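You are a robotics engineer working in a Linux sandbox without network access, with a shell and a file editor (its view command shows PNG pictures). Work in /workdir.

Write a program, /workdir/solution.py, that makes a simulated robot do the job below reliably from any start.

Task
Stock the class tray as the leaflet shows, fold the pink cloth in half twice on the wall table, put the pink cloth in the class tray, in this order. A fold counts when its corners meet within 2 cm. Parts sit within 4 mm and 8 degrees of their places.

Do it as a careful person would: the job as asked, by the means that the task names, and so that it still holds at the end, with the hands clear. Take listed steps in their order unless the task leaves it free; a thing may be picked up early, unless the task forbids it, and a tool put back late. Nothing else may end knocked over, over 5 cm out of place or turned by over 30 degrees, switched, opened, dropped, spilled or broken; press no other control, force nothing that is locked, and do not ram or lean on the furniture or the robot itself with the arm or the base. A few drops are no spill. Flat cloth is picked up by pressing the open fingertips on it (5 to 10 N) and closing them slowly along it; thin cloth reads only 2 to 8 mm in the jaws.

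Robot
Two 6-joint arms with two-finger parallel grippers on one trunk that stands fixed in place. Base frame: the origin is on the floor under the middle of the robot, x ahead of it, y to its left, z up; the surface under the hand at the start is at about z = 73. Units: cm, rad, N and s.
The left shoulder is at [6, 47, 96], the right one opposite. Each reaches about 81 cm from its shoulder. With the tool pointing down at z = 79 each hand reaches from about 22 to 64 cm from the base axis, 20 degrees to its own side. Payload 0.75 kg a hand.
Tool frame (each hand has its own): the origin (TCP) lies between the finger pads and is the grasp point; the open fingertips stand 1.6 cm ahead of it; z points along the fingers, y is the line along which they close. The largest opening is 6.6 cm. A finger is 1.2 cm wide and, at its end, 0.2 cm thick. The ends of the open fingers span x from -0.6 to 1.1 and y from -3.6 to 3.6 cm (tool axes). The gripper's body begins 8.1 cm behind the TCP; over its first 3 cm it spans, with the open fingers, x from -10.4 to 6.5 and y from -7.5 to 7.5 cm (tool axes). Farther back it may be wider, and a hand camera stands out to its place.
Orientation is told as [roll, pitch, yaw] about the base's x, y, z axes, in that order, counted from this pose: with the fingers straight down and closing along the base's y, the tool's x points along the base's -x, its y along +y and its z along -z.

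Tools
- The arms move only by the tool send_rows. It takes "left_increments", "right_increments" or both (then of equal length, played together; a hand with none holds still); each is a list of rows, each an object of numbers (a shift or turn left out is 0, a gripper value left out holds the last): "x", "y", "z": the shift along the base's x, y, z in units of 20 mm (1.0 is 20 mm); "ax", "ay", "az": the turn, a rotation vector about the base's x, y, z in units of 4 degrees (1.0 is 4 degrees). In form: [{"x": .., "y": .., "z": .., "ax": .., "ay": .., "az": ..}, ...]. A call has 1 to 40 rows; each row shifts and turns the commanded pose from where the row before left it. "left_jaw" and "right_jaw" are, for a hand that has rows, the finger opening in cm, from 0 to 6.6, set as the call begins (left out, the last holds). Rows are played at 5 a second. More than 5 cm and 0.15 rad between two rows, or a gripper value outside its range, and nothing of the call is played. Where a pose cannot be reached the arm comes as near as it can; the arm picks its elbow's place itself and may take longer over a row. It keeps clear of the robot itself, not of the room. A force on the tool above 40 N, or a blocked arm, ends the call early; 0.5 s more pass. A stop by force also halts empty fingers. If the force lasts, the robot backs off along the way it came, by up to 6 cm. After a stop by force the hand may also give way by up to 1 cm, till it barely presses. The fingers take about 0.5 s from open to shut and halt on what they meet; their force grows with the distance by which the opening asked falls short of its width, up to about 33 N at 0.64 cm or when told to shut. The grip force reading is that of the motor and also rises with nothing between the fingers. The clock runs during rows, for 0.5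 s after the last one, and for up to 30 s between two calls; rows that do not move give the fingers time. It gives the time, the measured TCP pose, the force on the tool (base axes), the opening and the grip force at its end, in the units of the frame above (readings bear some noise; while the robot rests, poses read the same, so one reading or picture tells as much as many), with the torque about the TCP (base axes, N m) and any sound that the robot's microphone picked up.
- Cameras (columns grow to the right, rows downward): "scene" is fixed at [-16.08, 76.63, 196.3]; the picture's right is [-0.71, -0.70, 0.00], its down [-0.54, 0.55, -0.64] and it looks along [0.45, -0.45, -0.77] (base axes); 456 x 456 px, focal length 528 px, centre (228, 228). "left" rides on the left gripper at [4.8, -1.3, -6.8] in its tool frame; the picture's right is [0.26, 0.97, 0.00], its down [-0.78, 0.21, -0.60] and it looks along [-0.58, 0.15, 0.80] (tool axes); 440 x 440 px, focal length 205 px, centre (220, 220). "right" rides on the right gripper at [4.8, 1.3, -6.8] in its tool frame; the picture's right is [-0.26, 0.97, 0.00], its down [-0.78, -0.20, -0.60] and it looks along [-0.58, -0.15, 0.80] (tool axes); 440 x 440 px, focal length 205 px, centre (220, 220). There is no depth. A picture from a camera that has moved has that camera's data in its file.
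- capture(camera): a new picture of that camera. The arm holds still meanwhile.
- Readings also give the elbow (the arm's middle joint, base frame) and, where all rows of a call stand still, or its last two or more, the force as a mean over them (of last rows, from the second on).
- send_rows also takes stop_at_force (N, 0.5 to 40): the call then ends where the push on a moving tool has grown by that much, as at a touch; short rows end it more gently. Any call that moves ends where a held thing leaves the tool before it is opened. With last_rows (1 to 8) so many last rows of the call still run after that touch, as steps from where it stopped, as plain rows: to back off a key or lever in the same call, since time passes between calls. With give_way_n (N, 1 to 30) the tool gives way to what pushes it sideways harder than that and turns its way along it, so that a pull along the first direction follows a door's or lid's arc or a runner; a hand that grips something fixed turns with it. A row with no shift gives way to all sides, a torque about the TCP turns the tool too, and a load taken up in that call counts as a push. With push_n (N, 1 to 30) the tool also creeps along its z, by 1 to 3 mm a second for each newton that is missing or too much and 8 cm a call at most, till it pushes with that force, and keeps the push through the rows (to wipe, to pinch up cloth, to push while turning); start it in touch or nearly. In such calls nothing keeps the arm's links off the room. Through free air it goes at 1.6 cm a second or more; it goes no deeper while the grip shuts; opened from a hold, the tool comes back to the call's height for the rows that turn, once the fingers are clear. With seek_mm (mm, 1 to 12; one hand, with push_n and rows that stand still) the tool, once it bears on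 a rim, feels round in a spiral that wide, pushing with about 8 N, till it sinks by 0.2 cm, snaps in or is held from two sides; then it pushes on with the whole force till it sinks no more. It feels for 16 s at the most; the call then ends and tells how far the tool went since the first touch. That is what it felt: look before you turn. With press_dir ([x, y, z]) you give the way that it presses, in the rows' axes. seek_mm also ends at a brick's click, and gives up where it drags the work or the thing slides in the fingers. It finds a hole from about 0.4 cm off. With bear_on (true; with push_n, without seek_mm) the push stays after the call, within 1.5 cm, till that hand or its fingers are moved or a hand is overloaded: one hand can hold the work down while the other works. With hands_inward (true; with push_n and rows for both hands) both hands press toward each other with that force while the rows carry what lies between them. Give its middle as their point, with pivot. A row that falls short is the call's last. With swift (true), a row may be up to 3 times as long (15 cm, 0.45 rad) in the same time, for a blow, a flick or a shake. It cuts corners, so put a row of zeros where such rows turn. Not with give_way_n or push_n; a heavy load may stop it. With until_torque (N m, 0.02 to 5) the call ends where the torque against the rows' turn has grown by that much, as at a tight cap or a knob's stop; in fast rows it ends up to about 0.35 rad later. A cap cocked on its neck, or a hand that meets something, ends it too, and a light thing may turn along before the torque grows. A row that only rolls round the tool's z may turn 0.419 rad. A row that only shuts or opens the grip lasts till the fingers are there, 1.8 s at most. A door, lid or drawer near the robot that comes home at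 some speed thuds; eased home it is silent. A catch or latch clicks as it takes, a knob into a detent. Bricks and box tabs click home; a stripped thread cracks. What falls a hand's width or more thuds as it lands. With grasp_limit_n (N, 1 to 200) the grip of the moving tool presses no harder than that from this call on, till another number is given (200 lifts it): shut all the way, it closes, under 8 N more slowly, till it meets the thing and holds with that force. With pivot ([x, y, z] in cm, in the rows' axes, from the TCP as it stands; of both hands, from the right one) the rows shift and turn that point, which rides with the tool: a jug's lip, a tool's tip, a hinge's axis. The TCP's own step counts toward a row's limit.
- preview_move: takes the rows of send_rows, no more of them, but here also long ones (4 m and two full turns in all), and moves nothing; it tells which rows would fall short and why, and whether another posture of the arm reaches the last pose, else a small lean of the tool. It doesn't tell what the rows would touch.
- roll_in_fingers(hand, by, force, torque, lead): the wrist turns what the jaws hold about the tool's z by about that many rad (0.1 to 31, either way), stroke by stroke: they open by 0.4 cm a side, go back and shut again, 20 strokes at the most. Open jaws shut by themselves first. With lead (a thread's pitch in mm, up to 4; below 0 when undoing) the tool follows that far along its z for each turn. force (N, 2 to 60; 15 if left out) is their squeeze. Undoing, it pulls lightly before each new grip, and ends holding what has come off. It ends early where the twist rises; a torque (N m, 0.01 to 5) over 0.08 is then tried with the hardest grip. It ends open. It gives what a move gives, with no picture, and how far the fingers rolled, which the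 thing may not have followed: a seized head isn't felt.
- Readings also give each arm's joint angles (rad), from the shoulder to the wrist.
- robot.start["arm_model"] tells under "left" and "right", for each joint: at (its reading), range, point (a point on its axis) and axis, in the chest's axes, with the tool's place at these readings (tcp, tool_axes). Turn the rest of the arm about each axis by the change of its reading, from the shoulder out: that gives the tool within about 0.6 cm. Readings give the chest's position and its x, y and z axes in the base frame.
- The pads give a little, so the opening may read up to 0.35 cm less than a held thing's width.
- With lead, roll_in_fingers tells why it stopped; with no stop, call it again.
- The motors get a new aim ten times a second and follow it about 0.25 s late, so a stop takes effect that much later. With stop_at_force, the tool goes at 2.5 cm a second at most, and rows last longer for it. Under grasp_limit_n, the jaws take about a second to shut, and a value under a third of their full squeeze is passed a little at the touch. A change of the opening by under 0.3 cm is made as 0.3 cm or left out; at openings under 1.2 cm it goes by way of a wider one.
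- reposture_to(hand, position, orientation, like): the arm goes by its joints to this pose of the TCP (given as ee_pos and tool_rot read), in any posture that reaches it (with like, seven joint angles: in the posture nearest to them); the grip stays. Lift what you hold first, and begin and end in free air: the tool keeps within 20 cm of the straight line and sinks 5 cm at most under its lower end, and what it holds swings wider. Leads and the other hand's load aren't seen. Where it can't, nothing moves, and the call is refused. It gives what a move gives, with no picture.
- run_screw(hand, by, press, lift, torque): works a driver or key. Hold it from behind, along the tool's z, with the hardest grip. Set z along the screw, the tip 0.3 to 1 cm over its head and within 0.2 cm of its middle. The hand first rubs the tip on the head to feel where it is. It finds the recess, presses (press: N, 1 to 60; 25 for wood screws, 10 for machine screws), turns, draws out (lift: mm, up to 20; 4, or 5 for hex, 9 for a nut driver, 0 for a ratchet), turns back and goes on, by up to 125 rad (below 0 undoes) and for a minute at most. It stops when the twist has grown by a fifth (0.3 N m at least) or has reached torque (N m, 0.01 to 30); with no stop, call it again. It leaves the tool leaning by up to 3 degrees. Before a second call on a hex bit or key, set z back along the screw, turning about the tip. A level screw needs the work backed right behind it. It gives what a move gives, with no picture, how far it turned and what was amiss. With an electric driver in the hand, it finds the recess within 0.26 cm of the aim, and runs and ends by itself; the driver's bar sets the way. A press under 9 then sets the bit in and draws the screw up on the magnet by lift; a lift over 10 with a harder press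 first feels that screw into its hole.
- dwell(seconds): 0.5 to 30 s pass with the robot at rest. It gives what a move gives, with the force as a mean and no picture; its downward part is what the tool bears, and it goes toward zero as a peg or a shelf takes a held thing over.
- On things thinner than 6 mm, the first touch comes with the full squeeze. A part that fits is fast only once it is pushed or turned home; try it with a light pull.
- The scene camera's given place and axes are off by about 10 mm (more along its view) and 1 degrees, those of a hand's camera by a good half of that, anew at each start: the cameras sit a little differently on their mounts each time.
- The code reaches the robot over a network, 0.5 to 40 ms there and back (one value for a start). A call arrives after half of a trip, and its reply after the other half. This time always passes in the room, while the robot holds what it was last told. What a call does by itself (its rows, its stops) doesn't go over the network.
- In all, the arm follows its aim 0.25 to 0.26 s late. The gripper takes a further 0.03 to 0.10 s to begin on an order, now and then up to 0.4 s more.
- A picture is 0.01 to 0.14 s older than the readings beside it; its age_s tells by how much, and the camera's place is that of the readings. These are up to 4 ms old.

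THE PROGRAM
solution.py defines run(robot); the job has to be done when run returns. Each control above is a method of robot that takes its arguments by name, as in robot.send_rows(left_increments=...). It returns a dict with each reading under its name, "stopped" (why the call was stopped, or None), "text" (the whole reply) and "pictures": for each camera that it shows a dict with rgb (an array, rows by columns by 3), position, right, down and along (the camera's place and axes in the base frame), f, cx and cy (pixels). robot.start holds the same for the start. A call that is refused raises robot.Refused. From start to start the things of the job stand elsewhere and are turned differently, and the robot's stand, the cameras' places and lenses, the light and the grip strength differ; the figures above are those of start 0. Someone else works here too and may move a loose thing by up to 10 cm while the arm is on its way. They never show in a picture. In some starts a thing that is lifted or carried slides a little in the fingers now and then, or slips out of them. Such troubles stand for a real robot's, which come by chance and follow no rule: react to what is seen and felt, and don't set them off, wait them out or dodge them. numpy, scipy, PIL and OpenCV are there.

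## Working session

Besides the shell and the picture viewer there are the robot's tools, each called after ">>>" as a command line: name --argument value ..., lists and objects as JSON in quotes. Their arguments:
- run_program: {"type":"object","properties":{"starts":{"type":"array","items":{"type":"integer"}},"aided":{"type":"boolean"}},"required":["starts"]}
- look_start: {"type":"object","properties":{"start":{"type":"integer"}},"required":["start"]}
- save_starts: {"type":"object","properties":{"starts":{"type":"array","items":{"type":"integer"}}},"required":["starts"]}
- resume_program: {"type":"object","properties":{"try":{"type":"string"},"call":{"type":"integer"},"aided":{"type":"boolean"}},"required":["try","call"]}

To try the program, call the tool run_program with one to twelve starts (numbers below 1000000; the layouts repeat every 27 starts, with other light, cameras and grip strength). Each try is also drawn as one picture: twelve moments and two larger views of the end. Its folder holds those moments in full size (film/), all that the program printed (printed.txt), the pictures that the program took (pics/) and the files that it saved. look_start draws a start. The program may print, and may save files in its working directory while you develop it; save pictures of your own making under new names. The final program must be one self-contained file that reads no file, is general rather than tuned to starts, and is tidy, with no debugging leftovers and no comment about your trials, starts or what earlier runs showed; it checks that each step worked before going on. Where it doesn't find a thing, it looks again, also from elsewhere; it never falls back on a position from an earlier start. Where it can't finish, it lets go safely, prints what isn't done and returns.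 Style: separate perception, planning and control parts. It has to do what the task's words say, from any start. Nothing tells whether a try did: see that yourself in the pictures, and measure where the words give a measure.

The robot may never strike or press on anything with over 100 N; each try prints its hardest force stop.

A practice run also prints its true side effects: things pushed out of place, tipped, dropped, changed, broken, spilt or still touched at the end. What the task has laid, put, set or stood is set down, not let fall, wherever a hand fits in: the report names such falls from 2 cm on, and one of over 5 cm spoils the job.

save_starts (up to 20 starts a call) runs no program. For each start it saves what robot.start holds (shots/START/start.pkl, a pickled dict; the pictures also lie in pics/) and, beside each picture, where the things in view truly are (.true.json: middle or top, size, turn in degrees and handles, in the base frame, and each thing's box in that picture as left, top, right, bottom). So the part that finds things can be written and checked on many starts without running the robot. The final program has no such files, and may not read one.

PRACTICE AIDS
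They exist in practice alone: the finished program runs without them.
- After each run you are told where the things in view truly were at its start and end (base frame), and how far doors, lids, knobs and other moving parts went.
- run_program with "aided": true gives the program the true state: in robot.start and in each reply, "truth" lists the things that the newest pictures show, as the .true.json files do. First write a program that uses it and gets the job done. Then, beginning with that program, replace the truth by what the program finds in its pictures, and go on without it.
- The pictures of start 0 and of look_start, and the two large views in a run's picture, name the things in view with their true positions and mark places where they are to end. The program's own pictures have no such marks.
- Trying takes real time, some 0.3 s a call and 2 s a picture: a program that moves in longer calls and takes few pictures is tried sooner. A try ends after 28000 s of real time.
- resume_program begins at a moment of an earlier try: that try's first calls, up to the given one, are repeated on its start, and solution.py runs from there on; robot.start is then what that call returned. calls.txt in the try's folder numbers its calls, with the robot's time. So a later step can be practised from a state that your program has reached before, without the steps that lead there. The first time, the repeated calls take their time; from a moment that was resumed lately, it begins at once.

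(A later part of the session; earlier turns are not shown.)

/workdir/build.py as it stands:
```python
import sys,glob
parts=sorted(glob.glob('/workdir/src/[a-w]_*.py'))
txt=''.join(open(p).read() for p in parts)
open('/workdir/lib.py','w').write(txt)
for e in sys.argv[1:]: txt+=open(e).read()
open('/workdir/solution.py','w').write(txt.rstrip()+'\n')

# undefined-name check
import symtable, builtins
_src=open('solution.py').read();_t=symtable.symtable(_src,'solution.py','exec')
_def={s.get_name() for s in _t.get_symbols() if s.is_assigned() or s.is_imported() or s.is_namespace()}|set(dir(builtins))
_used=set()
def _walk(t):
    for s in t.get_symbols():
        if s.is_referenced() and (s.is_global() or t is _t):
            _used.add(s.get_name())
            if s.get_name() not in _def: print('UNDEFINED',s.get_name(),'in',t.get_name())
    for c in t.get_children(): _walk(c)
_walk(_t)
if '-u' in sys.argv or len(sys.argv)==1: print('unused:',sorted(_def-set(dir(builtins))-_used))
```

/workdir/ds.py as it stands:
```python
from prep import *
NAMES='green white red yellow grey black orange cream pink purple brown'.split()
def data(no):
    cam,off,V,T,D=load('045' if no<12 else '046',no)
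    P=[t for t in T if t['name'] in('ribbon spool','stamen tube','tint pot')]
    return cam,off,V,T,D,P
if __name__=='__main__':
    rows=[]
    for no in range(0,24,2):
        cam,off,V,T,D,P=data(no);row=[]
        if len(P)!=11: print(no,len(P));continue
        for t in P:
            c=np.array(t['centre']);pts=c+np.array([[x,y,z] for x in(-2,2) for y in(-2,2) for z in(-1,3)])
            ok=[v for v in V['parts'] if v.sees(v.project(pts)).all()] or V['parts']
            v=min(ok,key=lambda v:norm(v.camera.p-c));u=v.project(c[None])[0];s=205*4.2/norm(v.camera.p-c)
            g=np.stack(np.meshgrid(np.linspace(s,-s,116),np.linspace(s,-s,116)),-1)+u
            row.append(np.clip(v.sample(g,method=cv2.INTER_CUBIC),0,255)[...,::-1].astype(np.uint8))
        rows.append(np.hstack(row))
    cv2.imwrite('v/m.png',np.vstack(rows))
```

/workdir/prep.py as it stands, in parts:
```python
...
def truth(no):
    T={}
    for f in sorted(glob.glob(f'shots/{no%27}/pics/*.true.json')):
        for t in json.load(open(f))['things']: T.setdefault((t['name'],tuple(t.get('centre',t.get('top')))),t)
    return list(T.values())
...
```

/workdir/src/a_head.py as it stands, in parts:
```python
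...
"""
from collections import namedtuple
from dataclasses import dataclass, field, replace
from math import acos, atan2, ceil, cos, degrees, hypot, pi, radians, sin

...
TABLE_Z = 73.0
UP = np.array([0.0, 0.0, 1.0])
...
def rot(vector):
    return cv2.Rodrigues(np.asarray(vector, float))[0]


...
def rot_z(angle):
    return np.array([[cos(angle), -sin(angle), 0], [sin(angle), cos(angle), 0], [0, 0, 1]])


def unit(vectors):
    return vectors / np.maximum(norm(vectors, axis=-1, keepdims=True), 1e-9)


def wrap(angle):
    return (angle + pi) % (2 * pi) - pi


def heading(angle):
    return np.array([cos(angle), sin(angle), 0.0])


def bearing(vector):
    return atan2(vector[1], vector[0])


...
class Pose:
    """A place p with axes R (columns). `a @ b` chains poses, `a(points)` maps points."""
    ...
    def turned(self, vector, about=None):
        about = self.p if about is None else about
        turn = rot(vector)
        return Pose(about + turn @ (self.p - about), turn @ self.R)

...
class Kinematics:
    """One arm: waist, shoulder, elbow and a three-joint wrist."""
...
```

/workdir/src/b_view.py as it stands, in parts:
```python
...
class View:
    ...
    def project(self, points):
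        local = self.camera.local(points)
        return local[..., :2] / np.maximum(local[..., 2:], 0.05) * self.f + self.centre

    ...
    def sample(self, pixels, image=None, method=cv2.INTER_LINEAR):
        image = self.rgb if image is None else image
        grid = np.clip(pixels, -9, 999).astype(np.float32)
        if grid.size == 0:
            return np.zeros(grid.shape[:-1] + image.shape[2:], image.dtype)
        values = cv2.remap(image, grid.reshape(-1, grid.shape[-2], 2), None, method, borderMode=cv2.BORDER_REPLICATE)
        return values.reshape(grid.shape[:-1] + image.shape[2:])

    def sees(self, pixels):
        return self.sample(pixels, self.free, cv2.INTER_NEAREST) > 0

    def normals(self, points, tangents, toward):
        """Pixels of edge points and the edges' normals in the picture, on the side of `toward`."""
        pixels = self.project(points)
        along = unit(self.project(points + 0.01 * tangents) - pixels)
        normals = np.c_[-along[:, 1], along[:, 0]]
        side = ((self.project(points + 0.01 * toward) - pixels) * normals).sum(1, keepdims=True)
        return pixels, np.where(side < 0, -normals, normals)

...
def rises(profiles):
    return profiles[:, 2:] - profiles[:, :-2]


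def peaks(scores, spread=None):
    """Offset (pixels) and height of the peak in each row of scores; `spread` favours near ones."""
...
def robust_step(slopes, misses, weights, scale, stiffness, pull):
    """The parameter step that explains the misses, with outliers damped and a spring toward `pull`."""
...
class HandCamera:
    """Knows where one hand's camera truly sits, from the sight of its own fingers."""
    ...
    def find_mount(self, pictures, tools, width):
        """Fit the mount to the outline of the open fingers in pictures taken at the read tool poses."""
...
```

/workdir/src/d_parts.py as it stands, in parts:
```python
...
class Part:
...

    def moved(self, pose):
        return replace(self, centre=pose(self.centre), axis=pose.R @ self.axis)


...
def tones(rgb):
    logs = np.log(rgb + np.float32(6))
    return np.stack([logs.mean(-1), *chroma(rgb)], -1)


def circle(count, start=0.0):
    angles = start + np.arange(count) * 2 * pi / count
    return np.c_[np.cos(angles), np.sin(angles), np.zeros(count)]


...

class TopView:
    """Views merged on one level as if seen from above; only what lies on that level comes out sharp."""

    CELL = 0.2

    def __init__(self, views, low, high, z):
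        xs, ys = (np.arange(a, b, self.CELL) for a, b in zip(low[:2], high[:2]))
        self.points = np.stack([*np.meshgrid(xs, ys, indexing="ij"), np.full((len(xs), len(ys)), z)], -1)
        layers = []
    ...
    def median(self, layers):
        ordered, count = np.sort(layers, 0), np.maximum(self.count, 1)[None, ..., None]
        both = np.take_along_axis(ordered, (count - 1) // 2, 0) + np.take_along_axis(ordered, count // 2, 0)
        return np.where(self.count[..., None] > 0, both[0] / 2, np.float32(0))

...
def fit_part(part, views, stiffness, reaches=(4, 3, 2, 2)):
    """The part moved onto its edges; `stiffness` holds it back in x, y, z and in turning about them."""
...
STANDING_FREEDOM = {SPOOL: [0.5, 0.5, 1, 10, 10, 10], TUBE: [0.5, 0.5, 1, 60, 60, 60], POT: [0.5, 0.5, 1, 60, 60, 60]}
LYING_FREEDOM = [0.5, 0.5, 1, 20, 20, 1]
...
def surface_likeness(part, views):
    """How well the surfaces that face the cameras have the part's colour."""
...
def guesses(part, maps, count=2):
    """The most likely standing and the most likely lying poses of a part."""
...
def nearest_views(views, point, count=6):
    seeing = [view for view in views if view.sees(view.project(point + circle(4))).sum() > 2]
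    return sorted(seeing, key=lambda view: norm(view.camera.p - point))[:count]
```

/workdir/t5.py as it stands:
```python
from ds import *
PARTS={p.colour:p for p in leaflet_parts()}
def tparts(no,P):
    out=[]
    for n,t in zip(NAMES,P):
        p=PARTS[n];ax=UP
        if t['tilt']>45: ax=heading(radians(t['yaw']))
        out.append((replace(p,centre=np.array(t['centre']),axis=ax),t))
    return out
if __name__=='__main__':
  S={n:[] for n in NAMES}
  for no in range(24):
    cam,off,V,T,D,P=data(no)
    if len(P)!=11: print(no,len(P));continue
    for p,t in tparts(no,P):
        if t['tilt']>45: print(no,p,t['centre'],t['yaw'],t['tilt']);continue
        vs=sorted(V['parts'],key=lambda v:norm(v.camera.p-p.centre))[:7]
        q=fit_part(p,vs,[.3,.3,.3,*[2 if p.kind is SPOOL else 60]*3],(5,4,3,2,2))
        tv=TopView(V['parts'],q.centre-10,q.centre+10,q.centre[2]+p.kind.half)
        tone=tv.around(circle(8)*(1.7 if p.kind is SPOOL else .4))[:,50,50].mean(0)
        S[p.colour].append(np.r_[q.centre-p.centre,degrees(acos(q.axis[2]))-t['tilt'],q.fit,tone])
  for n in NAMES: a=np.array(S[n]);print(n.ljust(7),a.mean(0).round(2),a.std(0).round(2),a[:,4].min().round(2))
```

```bash
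cd /workdir && python - <<'E'
s=open('src/a_head.py').read()
s+='''class Box:
    def __init__(self, pose, low, high):
        self.pose = Pose(pose((np.array(low) + high) / 2), pose.R)
        self.half = (np.array(high) - low) / 2
        self.centre, self.size = self.pose.p, norm(self.half)

    def distance(self, points):
        beyond = abs(self.pose.local(points)) - self.half
        return norm(np.maximum(beyond, 0), axis=-1) + np.minimum(beyond.max(-1), 0)


class Cylinder:
    def __init__(self, base, axis, radius, low, high, bore=-9.0):
        self.centre, self.axis, self.half = base + axis * (low + high) / 2, axis, (high - low) / 2
        self.radius, self.bore, self.size = radius, bore, hypot(radius, self.half)

    def distance(self, points):
        offsets = points - self.centre
        along = offsets @ self.axis
        off_axis = np.sqrt(np.maximum((offsets ** 2).sum(-1) - along ** 2, 0))
        side, end = np.maximum(off_axis - self.radius, self.bore - off_axis), abs(along) - self.half
        return np.hypot(np.maximum(side, 0), np.maximum(end, 0)) + np.minimum(np.maximum(side, end), 0)


def circle(count):
    angles = np.arange(count) * 2 * pi / count
    return np.c_[np.cos(angles), np.sin(angles), np.zeros(count)]


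def across(axis):
    """Two directions square to the axis and to each other."""
    first = unit(np.cross(axis, [1, 0, 0] if abs(axis[0]) < 0.7 else [0, 1, 0]))
    return np.array([first, np.cross(axis, first)])


'''
open('src/a_head.py','w').write(s)
s=open('src/d_parts.py').read()
a=s.index('def circle(');b=s.index('class TopView')
s=s[:a]+s[b:]
s=s.replace('''    def moved(self, pose):
''','''    def solids(self):
        return [Cylinder(self.centre, self.axis, *section) for section in self.kind.sections]

    def hull(self, margin=0.0):
        rim = (self.kind.radius + margin) * circle(12)[:, :2] @ across(self.axis)
        return np.vstack([self.centre + rim + end * (self.kind.half + margin) * self.axis for end in (-1, 0, 1)])

    def moved(self, pose):
''')
s+='''

def part_quality(part, views):
    return part.fit * surface_likeness(part, views)


def find_part(part, maps, views):
    """The pose of a part that the views bear out best, or None."""
    best, best_score = None, 0.35
    for guess in guesses(part, maps):
        near = nearest_views(views, guess.centre)
        if near:
            found = fit_part(guess, near, STANDING_FREEDOM[part.kind] if guess.upright else LYING_FREEDOM)
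            score = 0.5 * guess.fit + part_quality(found, near)
            if score > best_score:
                best, best_score = found, score
    return best


'''
open('src/d_parts.py','w').write(s)
s=open('src/b_view.py').read()
s=s.replace('''    def normals(self''','''    def hide(self, points):
        """Leave out the pixels within the outline of these points."""
        if self.camera.local(points)[:, 2].min() > 0.5:
            cv2.fillConvexPoly(self.free, cv2.convexHull(self.project(points).astype(np.int32)), 0)

    def without(self, parts):
        view = copy(self)
        view.free = self.free.copy()
        for part in parts:
            view.hide(part.hull(0.25))
        return view

    def normals(self''')
open('src/b_view.py','w').write(s)
s=open('src/a_head.py').read()
s=s.replace("from collections import namedtuple\n","from collections import namedtuple\nfrom copy import copy\n")
open('src/a_head.py','w').write(s)
E
cat > src/e_room.py <<'E'
# ======================================================================================
# Perception: table, board, leaflet and tray
# ======================================================================================

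TABLE_DEPTH, TABLE_WIDTH = 45.7, 98.0
BOARD_TOP = 0.6


def find_table(views):
    """The near right and far left corners of the table top, from its front, back and left edges."""
    top = TopView(views, (18, 8), (90, 76), TABLE_Z)
    steps = [abs(np.gradient(top.tones, axis=axis)).sum(2) * (cv2.erode(top.count.astype(np.uint8), None) > 0)
             for axis in (0, 1)]
    depth = round(TABLE_DEPTH / top.CELL)
    lines = np.sqrt(np.percentile(steps[0][:, :170], 35, axis=1))
    front = np.argmax(lines[:-depth] + lines[depth:])
    left = 130 + np.argmax(np.percentile(steps[1][front:front + depth, 130:], 15, axis=0))
    corner = top.points[front, left]
    return corner - [0, TABLE_WIDTH, 0], corner + [TABLE_DEPTH, 0, 0]


def find_rectangle(top, mask, size, yaws):
    """The pose of a rectangle that covers most of the mask, and the share of it that does."""
    best = (0.0, None)
    half = int(hypot(*size) / 2 / top.CELL) + 1
    cells = np.stack(np.meshgrid(*[np.arange(-half, half + 1) * top.CELL] * 2, indexing="ij"), -1)
    for yaw in yaws:
        kernel = (abs(cells @ rot_z(yaw)[:2, :2]) < np.array(size) / 2).all(2).astype(np.float32)
        cover = cv2.filter2D(mask.astype(np.float32), -1, kernel / kernel.sum(), borderType=cv2.BORDER_CONSTANT)
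        if cover.max() > best[0]:
            middle = top.points[cover > cover.max() - 0.002].mean(0)
            best = (cover.max(), Pose([middle[0], middle[1], TABLE_Z], rot_z(yaw)))
    return best[::-1]


class Board:
    """The wooden board with four rings at one end."""

    SIZE = (31.0, 19.0)
    RINGS = np.array([(11.6, v, 0.0) for v in (-6.9, -2.3, 2.3, 6.9)])

    def __init__(self, pose):
        self.pose = pose

    def solids(self):
        length, width = np.array(self.SIZE) / 2
        return ([Box(self.pose, (-length, -width, -2), (length, width, BOARD_TOP))]
                + [Cylinder(ring, UP, 1.6, 0, 2.2) for ring in self.pose(self.RINGS)])


def find_board(views, low, high):
    top = TopView(views, low + [0, TABLE_WIDTH / 2, 0], high, TABLE_Z + BOARD_TOP)
    wood = (top.tones[..., 1] > 0.1) & (top.tones[..., 1] < 0.5) & (top.tones[..., 2] < -0.2)
    pose, cover = find_rectangle(top, wood, Board.SIZE, np.radians(np.arange(-20, 21, 1.5)))
    if cover < 0.5:
        return None
    ends = [pose, pose.turned(pi * UP)]
    holes = [np.concatenate([view.sample(view.project(end(Board.RINGS + 2.0 * UP))).mean(1) for view in views]) for end in ends]
    return Board(ends[np.argmin(np.median(holes, 1))])


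def find_leaflet(views, low, high):
    """A box round the leaflet, from the line where its white sheet stands on the table."""
    top = TopView(views, (high[0] - 20, low[1]), high, TABLE_Z)
    bright, red, blue = np.moveaxis(top.tones, -1, 0)
    paper = (abs(red - 0.05) < 0.12) & (abs(blue) < 0.12) & (top.count > 0)
    paper &= bright > np.percentile(bright[paper], 25) + 0.25
    feet = cv2.morphologyEx(paper.astype(np.uint8), cv2.MORPH_CLOSE, np.ones((1, 15)))
    feet = cv2.morphologyEx(feet, cv2.MORPH_OPEN, np.ones((1, 75)))[:-15]
    rows = np.flatnonzero(feet.any(1))
    if not len(rows):
        return None
    foot = top.points[:rows[0] + 12][feet[:rows[0] + 12] > 0]
    return Box(Pose(foot.min(0)), (-0.5, -1, 0), (12, np.ptp(foot[:, 1]) + 1, 31))


class Tray:
    """The class tray; its axes are: toward the rack, left, up."""

    LENGTH, WIDTH, FLOOR, RIM = 17.5, 11.5, 0.5, 2.14
    DIVIDER = (5.46, 6.03, 2.22)
    PEGS, PEG_RADIUS, PEG_TOP = np.array([(13.56, 7.84, 0.0), (13.56, -7.84, 0.0)]), 0.41, 6.6
    CUPS = ([(np.array([14.05, v, 0]), 1.37, 1.70, 1.8) for v in (2.2, -2.2)]
            + [(np.array([8.21, v, 0]), 0.82, 1.22, 2.89) for v in (6.9, 2.3, -2.3, -6.9)])
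    BRIGHT, BLUE, WOOD = range(3)

    def __init__(self, pose, fit=0.0):
        self.pose, self.fit = pose, fit

    def solids(self):
        u, v, pose = self.LENGTH, self.WIDTH, self.pose
        return ([Box(pose, (-u, -v, -2), (u, v, self.FLOOR)),
                 Box(pose, (self.DIVIDER[0], -v, 0), (self.DIVIDER[1], v, self.DIVIDER[2]))]
                + [Box(pose, (-u, side - 0.25, 0), (u, side + 0.25, self.RIM)) for side in (0.25 - v, v - 0.25)]
                + [Box(pose, (end - 0.25, -v, 0), (end + 0.25, v, self.RIM)) for end in (0.25 - u, u - 0.25)]
                + [Cylinder(pose(peg), pose.R[:, 2], self.PEG_RADIUS, 0, self.PEG_TOP) for peg in self.PEGS]
                + [Cylinder(pose(cup), pose.R[:, 2], outer, 0, top, inner) for cup, inner, outer, top in self.CUPS])

    def edges(self, eye):
        """Visible edge points in the tray's frame: tangents, and which measure rises toward which side."""
        edges = []

        def add(points, tangents, toward, facing, measure):
            shown = (unit(eye - points) * facing).sum(1) > 0.1
            edges.append([np.broadcast_to(c, points.shape)[shown] for c in (points, tangents, toward)]
                         + [np.full(shown.sum(), measure)])

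        def wall(normal, distance, half, top, outer):
            along = np.cross(UP, normal)
            line = distance * normal + np.arange(0.5 - half, half, 1.0)[:, None] * along
            add(line + top * UP, along, -normal, normal, self.BRIGHT)
            if outer:
                add(line + top * UP, along, -normal, -normal, self.BLUE)
                add(line, along, UP, normal, self.BLUE)
            else:
                add(line + self.FLOOR * UP, along, normal, normal, self.BRIGHT)

        for normal, distance, half in zip(circle(4), (self.LENGTH, self.WIDTH) * 2, (self.WIDTH, self.LENGTH) * 2):
            wall(normal, distance, half, self.RIM, True)
            wall(-normal, 0.5 - distance, half - 0.5, self.RIM, False)
        wall(heading(pi), -self.DIVIDER[0], self.WIDTH - 0.5, self.DIVIDER[2], False)
        wall(heading(0), self.DIVIDER[1], self.WIDTH - 0.5, self.DIVIDER[2], False)
        spokes = circle(24)
        for cup, inner, outer, top in self.CUPS:
            for radius, facing in ((outer, spokes), (inner, -spokes)):
                add(cup + radius * spokes + top * UP, np.cross(UP, spokes), -facing, facing, self.BRIGHT)
                if top < 2:
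                    add(cup + radius * spokes + self.FLOOR * UP, np.cross(UP, spokes), facing, facing, self.BRIGHT)
        for peg in self.PEGS:
            toward = unit((eye - peg) * [1, 1, 0])
            for side in (np.cross(UP, toward), np.cross(toward, UP)):
                add(peg + self.PEG_RADIUS * side + np.linspace(1, 6.2, 12)[:, None] * UP, UP, -side, toward, self.WOOD)
        points, tangents, toward, measures = (np.concatenate(column) for column in zip(*edges))
        sight = points[:, None] + unit(eye - points)[:, None] * (0.25 * 1.12 ** np.arange(36))[:, None]
        clear = np.min([solid.distance(sight) for solid in Tray(Pose([0, 0, 0])).solids()], (0, 2)) > -0.02
        return points[clear], tangents[clear], toward[clear], measures[clear]


def fit_tray(tray, view, reaches=(8, 6, 4, 3, 2, 2)):
    """The tray moved onto its edges in one view; it may tilt, which takes up the camera's own error."""
    bright = view.rgb.mean(2)
    level = cv2.GaussianBlur(bright, (0, 0), 3)
    blue = (view.rgb[..., 2] - view.rgb[..., 0]) / (level + 20)
    image = np.dstack([bright / (level + 10), blue, -blue])
    pose, total = tray.pose, np.zeros(6)
    for k, reach in enumerate(reaches):
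        if k % 3 == 0:
            local, tangents, toward, measures = tray.edges(pose.local(view.camera.p))
        points = pose(local)
        pixels, normals = view.normals(points, tangents @ pose.R.T, toward @ pose.R.T)
        seen = view.sees(pixels) & (view.camera.local(points)[:, 2] > 2)
        if seen.sum() < 60:
            return Tray(tray.pose)
        points, pixels, normals, measure = points[seen], pixels[seen], normals[seen], measures[seen]
        profiles = view.profiles(pixels, normals, reach, image)[np.arange(len(measure)), :, measure]
        misses, strength = peaks(rises(profiles), reach)
        weights = np.clip((strength - 0.02) / 0.08, 0, 1) * np.where((reach > 7) & (measure == Tray.BRIGHT), 0.1, 1)
        slopes = view.slopes(points, normals)
        slopes = np.c_[slopes, np.cross(points - tray.pose.p, slopes)]
        step = robust_step(slopes, misses, weights, max(0.4, reach / 4), [0.3, 0.3, 3, 60, 60, 5], -total)
        total += step
        pose = Pose(tray.pose.p + total[:3], rot(total[3:]) @ tray.pose.R)
    return Tray(pose, np.mean((abs(misses - slopes @ step) < 0.7) & (weights > 0.3)))


def find_tray(views, low, high):
    top = TopView(views, low, high - [0, 30, 0], TABLE_Z + 1.3)
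    blue = (top.tones[..., 1] < -0.3) & (top.tones[..., 2] > 0.05)
    pose, cover = find_rectangle(top, blue, (2 * Tray.LENGTH, 2 * Tray.WIDTH), np.radians(np.arange(-90, 90, 3)))
    if cover < 0.5:
        return None
    view = max(views, key=lambda v: v.sees(v.project(pose(14 * circle(24)))).sum())
    tray = max((fit_tray(Tray(end), view, (14, 10, 8, 6, 4, 3, 2, 2)) for end in (pose, pose.turned(pi * UP))),
               key=lambda t: t.fit)
    return tray if tray.fit > 0.3 else None


E
python build.py >/dev/null; cat > t7.py <<'E'
from t5 import *
import time
for no in (map(int,sys.argv[1:]) if sys.argv[1:] else range(24)):
    cam,off,V,T,D,P=data(no);t0=time.time();views=V['parts']+V['cloth']
    g=lambda n,k:([t for d in D for t in d['truth'] if t['name']==n and k in t]+[{k:[0,0,0]}])[0]
    tb=np.array(g('wall table','top')['top']);lo,hi=find_table(views);b=find_board(views,lo,hi);lf=find_leaflet(views,lo,hi)
    rc=HandCamera(Kinematics('right'));C=[d for d in D if d['tag']=='tray'];rc.find_mount([d['pic'] for d in C],[Pose(d['read'],d['readR']) for d in C],6.6);rc.gains=cam.gains
    tv=[rc.view(d['pic'],d['q'],np.zeros(6),6.6) for d in C];tr=find_tray(tv,lo,hi);tt=g('class tray','centre')
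    print(no,f'{time.time()-t0:.1f}s','tab',((lo+hi)/2-tb)[:2].round(1),'board',(b.pose.p-g('parts board','centre')['centre'])[:2].round(1),round(degrees(bearing(b.pose.R[:,0]))),
      'leaf',lf and ((lf.centre-lf.half-tb)[:2].round(1),(lf.centre+lf.half-tb)[1].round(1)),'tray',tr and ((tr.pose.p-tt['centre'])[:2].round(1),round(degrees(wrap(bearing(tr.pose.R[:,0])-radians(tt['yaw']+90)))),round(tr.fit,2)))
E
OMP_NUM_THREADS=1 python t7.py | sed 's/np.float64//g;s/array//g'
```

```text
0 1.0s tab [-1.  1.] board [-0.1 -0.1] 1 leaf None tray (([0.5, 0.2]), 2, (0.98))
1 0.9s tab [-1.4  1.2] board [-0.3  0.1] 1 leaf None tray None
2 1.0s tab [-1.6  1. ] board [-0.4  0.1] 0 leaf (([  6.4, -20. ]), (18.0)) tray (([-1.3,  0.2]), 2, (0.99))
3 1.0s tab [-1.1  1.2] board [-0.2  0.1] 0 leaf (([  9.9, -17. ]), (20.8)) tray (([0.6, 0. ]), 0, (0.96))
4 1.0s tab [-1.2  1.4] board [-0.3  0.2] 1 leaf (([  5.8, -20. ]), (24.2)) tray (([0.1, 1. ]), 1, (0.99))
5 0.9s tab [-1.1  0.8] board [ 0.1 -0.1] 0 leaf (([  4.3, -19.6]), (17.8)) tray (([-0.8,  0.4]), 3, (0.92))
6 1.0s tab [-1.2  1.2] board [-0.2  0.2] 1 leaf (([  8.4, -12.8]), (5.8)) tray (([ 0.5, -0.4]), 0, (0.97))
7 1.0s tab [0.3 0.6] board [ 0.9 -0.5] 0 leaf (([  5.5, -22.4]), (16.8)) tray (([1.4, 1.2]), 5, (0.82))
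8 1.0s tab [-0.8  0.8] board [ 0.2 -0.1] 0 leaf (([ 11.2, -12.6]), (11.8)) tray (([ 1.3, -1.1]), 3, (0.98))
9 1.0s tab [-0.9  0.8] board [ 0.2 -0.2] 1 leaf (([  4.1, -21. ]), (22.4)) tray (([1.1, 0.2]), -1, (0.93))
10 1.0s tab [-1.2  1.2] board [-0.2  0.1] 0 leaf (([ 13.8, -14.6]), (10.8)) tray (([ 0.8, -0.5]), 3, (0.98))
11 1.0s tab [-1.5  1.2] board [-0.6  0.1] 0 leaf (([  6.5, -22. ]), (18.0)) tray (([-1.2,  0.6]), 0, (0.96))
12 1.0s tab [-1.   0.8] board [ 0.2 -0.1] 0 leaf (([  6. , -21.2]), (20.4)) tray (([0.5, 0.1]), -1, (0.95))
13 1.1s tab [-1.   0.8] board [ 0.2 -0. ] 0 leaf (([  6. , -18.6]), (20.8)) tray (([-0.5,  0.7]), -1, (0.98))
14 1.0s tab [-1.2  1.2] board [-0.1  0.1] 1 leaf (([  8.4, -17.4]), (24.2)) tray (([ 1.4, -0.1]), -1, (0.9))
15 1.0s tab [-0.4  0.6] board [ 0.8 -0.4] 0 leaf (([7. , 4.4]), (22.2)) tray (([ 0.4, -1. ]), -4, (0.99))
16 1.0s tab [-0.6  0.8] board [ 0.6 -0.3] 0 leaf (([ 14.4, -12. ]), (4.8)) tray (([0.5, 0.8]), 3, (0.98))
17 1.0s tab [-1.3  1.2] board [-0.5  0.1] 1 leaf (([ 12.5, -11.4]), (12.2)) tray (([ 0.4, -0.5]), -1, (0.98))
18 1.0s tab [-1.1  1. ] board [ 0.1 -0.1] 0 leaf (([  6.1, -21. ]), (18.0)) tray (([1.2, 0.6]), 2, (0.98))
19 1.0s tab [-1.  1.] board [-0. -0.] 0 leaf (([  4.6, -21.8]), (18.6)) tray (([-0.7, -0.4]), -1, (0.95))
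20 1.0s tab [-1.2  1.2] board [-0.3  0.1] 1 leaf (([  6.4, -17.2]), (0.4)) tray (([ 1.4, -0.8]), 6, (0.97))
21 1.0s tab [-0.4  0.4] board [ 0.8 -0.5] 0 leaf (([  7.8, -13.4]), (19.8)) tray (([0.6, 0.3]), 1, (0.95))
22 1.0s tab [-1.5  1.6] board [-0.7  0.4] 1 leaf (([  7.7, -19.8]), (-2.4)) tray (([ 1.4, -2.8]), -6, (0.94))
23 0.9s tab [-0.9  1.2] board [0.  0.1] 0 leaf (([ 10.9, -22.8]), (18.2)) tray (([0.1, 1.1]), 3, (0.97))
```

```bash
cd /workdir && cat > t8.py <<'E'
from t5 import *
rows=[]
for no in (0,1,6,20,16,22):
    cam,off,V,T,D,P=data(no);views=V['parts']+V['cloth']
    tb=np.array([t for d in D for t in d['truth'] if t['name']=='wall table'][0]['top'])
    top=TopView(views,tb-[27,32,0],tb+[28,53,0],73)
    st=abs(np.gradient(top.tones,axis=0)).sum(2);l=np.percentile(st[:,250:400],35,axis=1)
    print(no,(top.points[np.argmax(l[:50]),0,0]-tb[0]).round(1),(top.points[230+np.argmax(l[230:]),0,0]-tb[0]).round(1))
    b,r,bl=np.moveaxis(top.tones,-1,0);g=b-(r+bl)/3
    rows.append(np.clip(np.exp(np.dstack([g+bl,g,g+r]))*130,0,255).astype(np.uint8)[::-1,::-1])
cv2.imwrite('v/m.png',np.vstack([np.hstack(rows[:3]),np.hstack(rows[3:])]))
E
OMP_NUM_THREADS=1 python t8.py
```

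```text
0 -23.8 23.8
1 -24.2 23.4
6 -24.0 23.2
20 -24.0 23.0
16 -23.2 24.0
22 -24.6 23.0
```

View /workdir/v/m.png

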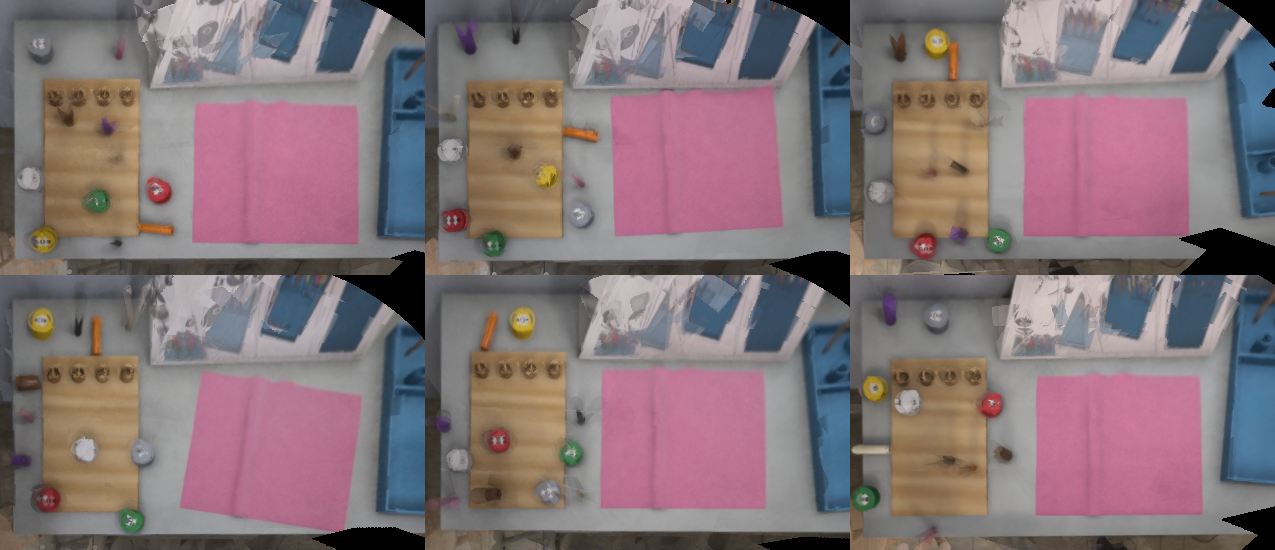

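```bash
cd /workdir && python - <<'E'
s=open('src/e_room.py').read()
s=s.replace("45.7, 98.0","47.5, 100.0")
a=s.index('def find_leaflet');b=s.index('class Tray')
s=s[:a]+'''def find_leaflet(views, low, high):
    """A box round the leaning leaflet, from the line where its warm white sheet meets the table."""
    top = TopView(views, (high[0] - 22, low[1]), high, TABLE_Z)
    bright, red, blue = np.moveaxis(top.tones, -1, 0)
    paper = (red > 0.025) & (red < 0.15) & (abs(blue) < 0.1) & (bright > -0.1)
    paper = cv2.morphologyEx(paper.astype(np.uint8), cv2.MORPH_OPEN, np.ones((3, 3))) > 0
    behind = np.cumsum(paper, 0)
    pose, cover = find_rectangle(top, (behind > 0) & (behind < 7) & paper, (1.0, LEAFLET_WIDTH), np.radians(np.arange(-10, 11, 1)))
    return Box(pose, (-1.2, -LEAFLET_WIDTH / 2 - 1, 0), (12, LEAFLET_WIDTH / 2 + 1, 31)) if cover > 0.3 else None


'''+s[b:]
s=s.replace("BOARD_TOP = 0.6","BOARD_TOP, LEAFLET_WIDTH = 0.6, 38.5")
open('src/e_room.py','w').write(s)
s=open('t7.py').read()
s=s.replace("((lf.centre-lf.half-tb)[:2].round(1),(lf.centre+lf.half-tb)[1].round(1))","((lf.centre-tb)[:2].round(1),round(degrees(bearing(lf.pose.R[:,0]))))")
open('t7.py','w').write(s)
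E
python build.py; OMP_NUM_THREADS=1 python t7.py | sed 's/np.float64//g;s/array//g' | cut -c1-100; grep -h -o '"name": "leaflet"[^}]*' shots/*/pics/*scene.true.json | head -3
```

```text
unused: ['Arm', 'angle_between', 'degrees', 'field', 'find_board', 'find_cloth', 'find_leaflet', 'find_offsets', 'find_part', 'find_table', 'find_tray', 'leaflet_parts', 'least_squares', 'likely_places', 'linear_sum_assignment', 'map_coordinates', 'move_together', 'namedtuple', 'table_gains', 'tool_axes', 'waist_offsets']
0 1.1s tab [-0.1 -0. ] board [-0.1 -0.1] 1 leaf (([17.1, -1.8]), 2) tray (([0.5, 0.2]), 2, (0.98))
1 0.9s tab [-0.5  0.2] board [-0.3  0.1] 1 leaf (([16.1,  4.3]), 0) tray None
2 1.0s tab [-0.7 -0. ] board [-0.4  0.1] 0 leaf (([17.5, -2.7]), 0) tray (([-1.3,  0.2]), 2, (0.99))
3 1.1s tab [-0.4  0.2] board [-0.2  0.1] 0 leaf (([15.8, -3.7]), -1) tray (([ 0.6, -0.1]), 0, (0.98)
4 1.1s tab [-0.3  0.4] board [-0.3  0.2] 1 leaf (([16.7,  3. ]), 0) tray (([0.1, 1. ]), 1, (0.99))
5 1.0s tab [-0.2 -0.2] board [ 0.1 -0.1] 0 leaf (([17.6, -0.2]), 0) tray (([-0.8,  0.4]), 3, (0.92))
6 1.1s tab [-0.3  0.2] board [-0.2  0.2] 1 leaf (([16.9,  2.1]), 2) tray (([ 0.5, -0.4]), 0, (0.97))
7 1.1s tab [ 1.2 -0.4] board [ 0.9 -0.5] 0 leaf (([17.2, -5.7]), 1) tray (([1.4, 1.2]), 5, (0.82))
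8 1.1s tab [ 0.1 -0.2] board [ 0.2 -0.1] 0 leaf (([16.3,  0.5]), -1) tray (([ 1.3, -1.1]), 3, (0.98)
9 1.2s tab [ 0.  -0.2] board [ 0.2 -0.2] 1 leaf None tray (([1.1, 0.2]), -1, (0.93))
10 1.2s tab [-0.3  0.2] board [-0.2  0.1] 0 leaf (([17.9, -1.3]), 0) tray (([ 0.8, -0.5]), 3, (0.98)
11 1.2s tab [-0.6  0.2] board [-0.6  0.1] 0 leaf (([17.4, -4.3]), 2) tray (([-1.2,  0.6]), 0, (0.96)
12 1.1s tab [-0.1 -0.2] board [ 0.2 -0.1] 0 leaf (([17.3, -0.5]), 2) tray (([0.5, 0.1]), -1, (0.95))
13 1.2s tab [-0.1 -0.2] board [ 0.2 -0. ] 0 leaf (([17.5, -5.2]), -1) tray (([-0.5,  0.7]), -1, (0.9
14 1.1s tab [-0.3  0.2] board [-0.1  0.1] 1 leaf (([17.7, -3.9]), 0) tray (([ 1.4, -0.1]), -1, (0.9)
15 1.2s tab [ 0.5 -0.4] board [ 0.8 -0.4] 0 leaf (([17. , -5.7]), -4) tray (([ 0.4, -1. ]), -4, (0.9
16 1.2s tab [ 0.3 -0.2] board [ 0.6 -0.3] 0 leaf (([16.5, -0.4]), 0) tray (([0.5, 0.8]), 3, (0.98))
17 1.1s tab [-0.4  0.2] board [-0.5  0.1] 1 leaf (([17.4, -1.4]), 1) tray (([ 0.4, -0.5]), -1, (0.98
18 1.1s tab [-0.2 -0.2] board [ 0.1 -0.1] 0 leaf (([17.8, -0.4]), 0) tray (([1.2, 0.6]), 2, (0.98))
19 1.1s tab [-0.1 -0. ] board [-0. -0.] 0 leaf (([18.3, -8.2]), 0) tray (([-0.8, -0.3]), -1, (0.98))
20 1.1s tab [-0.3  0.2] board [-0.3  0.1] 1 leaf (([16.3, -1.7]), 2) tray (([ 1.4, -0.8]), 6, (0.97)
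21 1.1s tab [ 0.5 -0.6] board [ 0.8 -0.5] 0 leaf (([18.3,  1.1]), -1) tray (([0.6, 0.3]), 1, (0.95))
22 1.1s tab [-0.6  0.6] board [-0.7  0.4] 1 leaf (([17.2, -0.1]), 1) tray (([ 1.4, -2.8]), -6, (0.94
23 1.1s tab [-0.2  0.2] board [0.  0.1] 0 leaf (([16.8,  2.2]), -1) tray (([0.1, 1.1]), 3, (0.97))
"name": "leaflet", "centre": [68.4, 9.2, 87.7], "size": [42.0, 12.1, 29.5], "yaw": -89.0, "tilt": 0, "foot_top_z": [73.0, 102.5], "box": [117, 99, 224, 264]
"name": "leaflet", "centre": [72.4, 5.5, 87.7], "size": [42.0, 12.1, 29.5], "yaw": -92.0, "tilt": 0, "foot_top_z": [73.0, 102.5], "box": [110, 71, 244, 234]
"name": "leaflet", "centre": [72.3, 6.5, 87.7], "size": [42.0, 12.1, 29.5], "yaw": -90.0, "tilt": 0, "foot_top_z": [73.0, 102.5], "box": [102, 86, 241, 243]
```

```bash
cd /workdir && python - <<'E'
s=open('src/e_room.py').read()
a=s.index('    paper = (red >');b=s.index('class Tray')
s=s[:a]+'''    paper = np.where((abs(red - 0.05) < 0.1) & (abs(blue) < 0.1) & (top.count > 0), bright + 3 * red, -9)
    foot = np.clip((np.roll(paper, -3, 0) - bright - 3 * np.clip(red, 0, 0.02)) / 0.2, 0, 1)
    foot[-20:] = 0
    pose, cover = find_rectangle(top, foot, (0.5, LEAFLET_WIDTH), np.radians(np.arange(-10, 10.1, 0.5)))
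    return Box(pose, (-0.3, -LEAFLET_WIDTH / 2 - 0.5, 0), (12, LEAFLET_WIDTH / 2 + 0.5, 31)) if cover > 0.3 else None


'''+s[b:]
s=s.replace("0.6, 38.5","0.6, 42.0")
open('src/e_room.py','w').write(s)
s=open('t7.py').read()
a=s.index("    rc=Hand");s=s[:a]+'''    tl=[t for t in truth(no) if t['name']=='leaflet']
    print(no,lf and ((lf.centre-tb)[:2].round(1),round(degrees(bearing(lf.pose.R[:,0])))),tl and ((tl[0]['centre']-tb)[:2].round(1),tl[0]['yaw']+90))
'''
open('t9.py','w').write(s)
E
python build.py >/dev/null; OMP_NUM_THREADS=1 python t9.py | sed 's/np.float64//g;s/array//g' | cut -c1-100
```

```text
0 (([16.7,  2. ]), 3) []
1 (([16.1,  2.3]), 2) []
2 (([17.1,  1.6]), 0) []
3 (([15.9, -0.8]), 0) []
4 (([16.5,  1.8]), 0) []
5 (([17.3,  1.5]), 0) (([17.4,  1.5]), 0.0)
6 (([16.7,  1.9]), 2) []
7 (([16.6, -2.7]), 2) []
8 (([16.1,  0.8]), 0) []
9 (([17. ,  1.8]), 1) []
10 (([17.9, -1. ]), 0) []
11 (([17. , -0.9]), 2) (([17.3, -0.8]), 1.0)
12 (([17.1, -0.7]), 2) []
13 (([17.3,  1.7]), 0) []
14 (([17.3,  1.6]), 0) []
15 (([16.9, -0.4]), -2) (([16.4,  0.5]), -2.0)
16 (([16.6,  1.1]), 0) (([16.3,  1.5]), 0.0)
17 (([17. ,  1.8]), 0) []
18 (([17.5,  1.1]), 0) []
19 (([17.8, -2.4]), 0) []
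20 (([15.9,  3. ]), 2) (([16.3,  1.6]), 1.0)
21 (([18.1, -0.3]), 0) (([17.6,  0.8]), -1.0)
22 (([17. ,  1.8]), 2) (([17.4,  1.5]), 0.0)
23 (([16.6,  1.9]), -1) []
```

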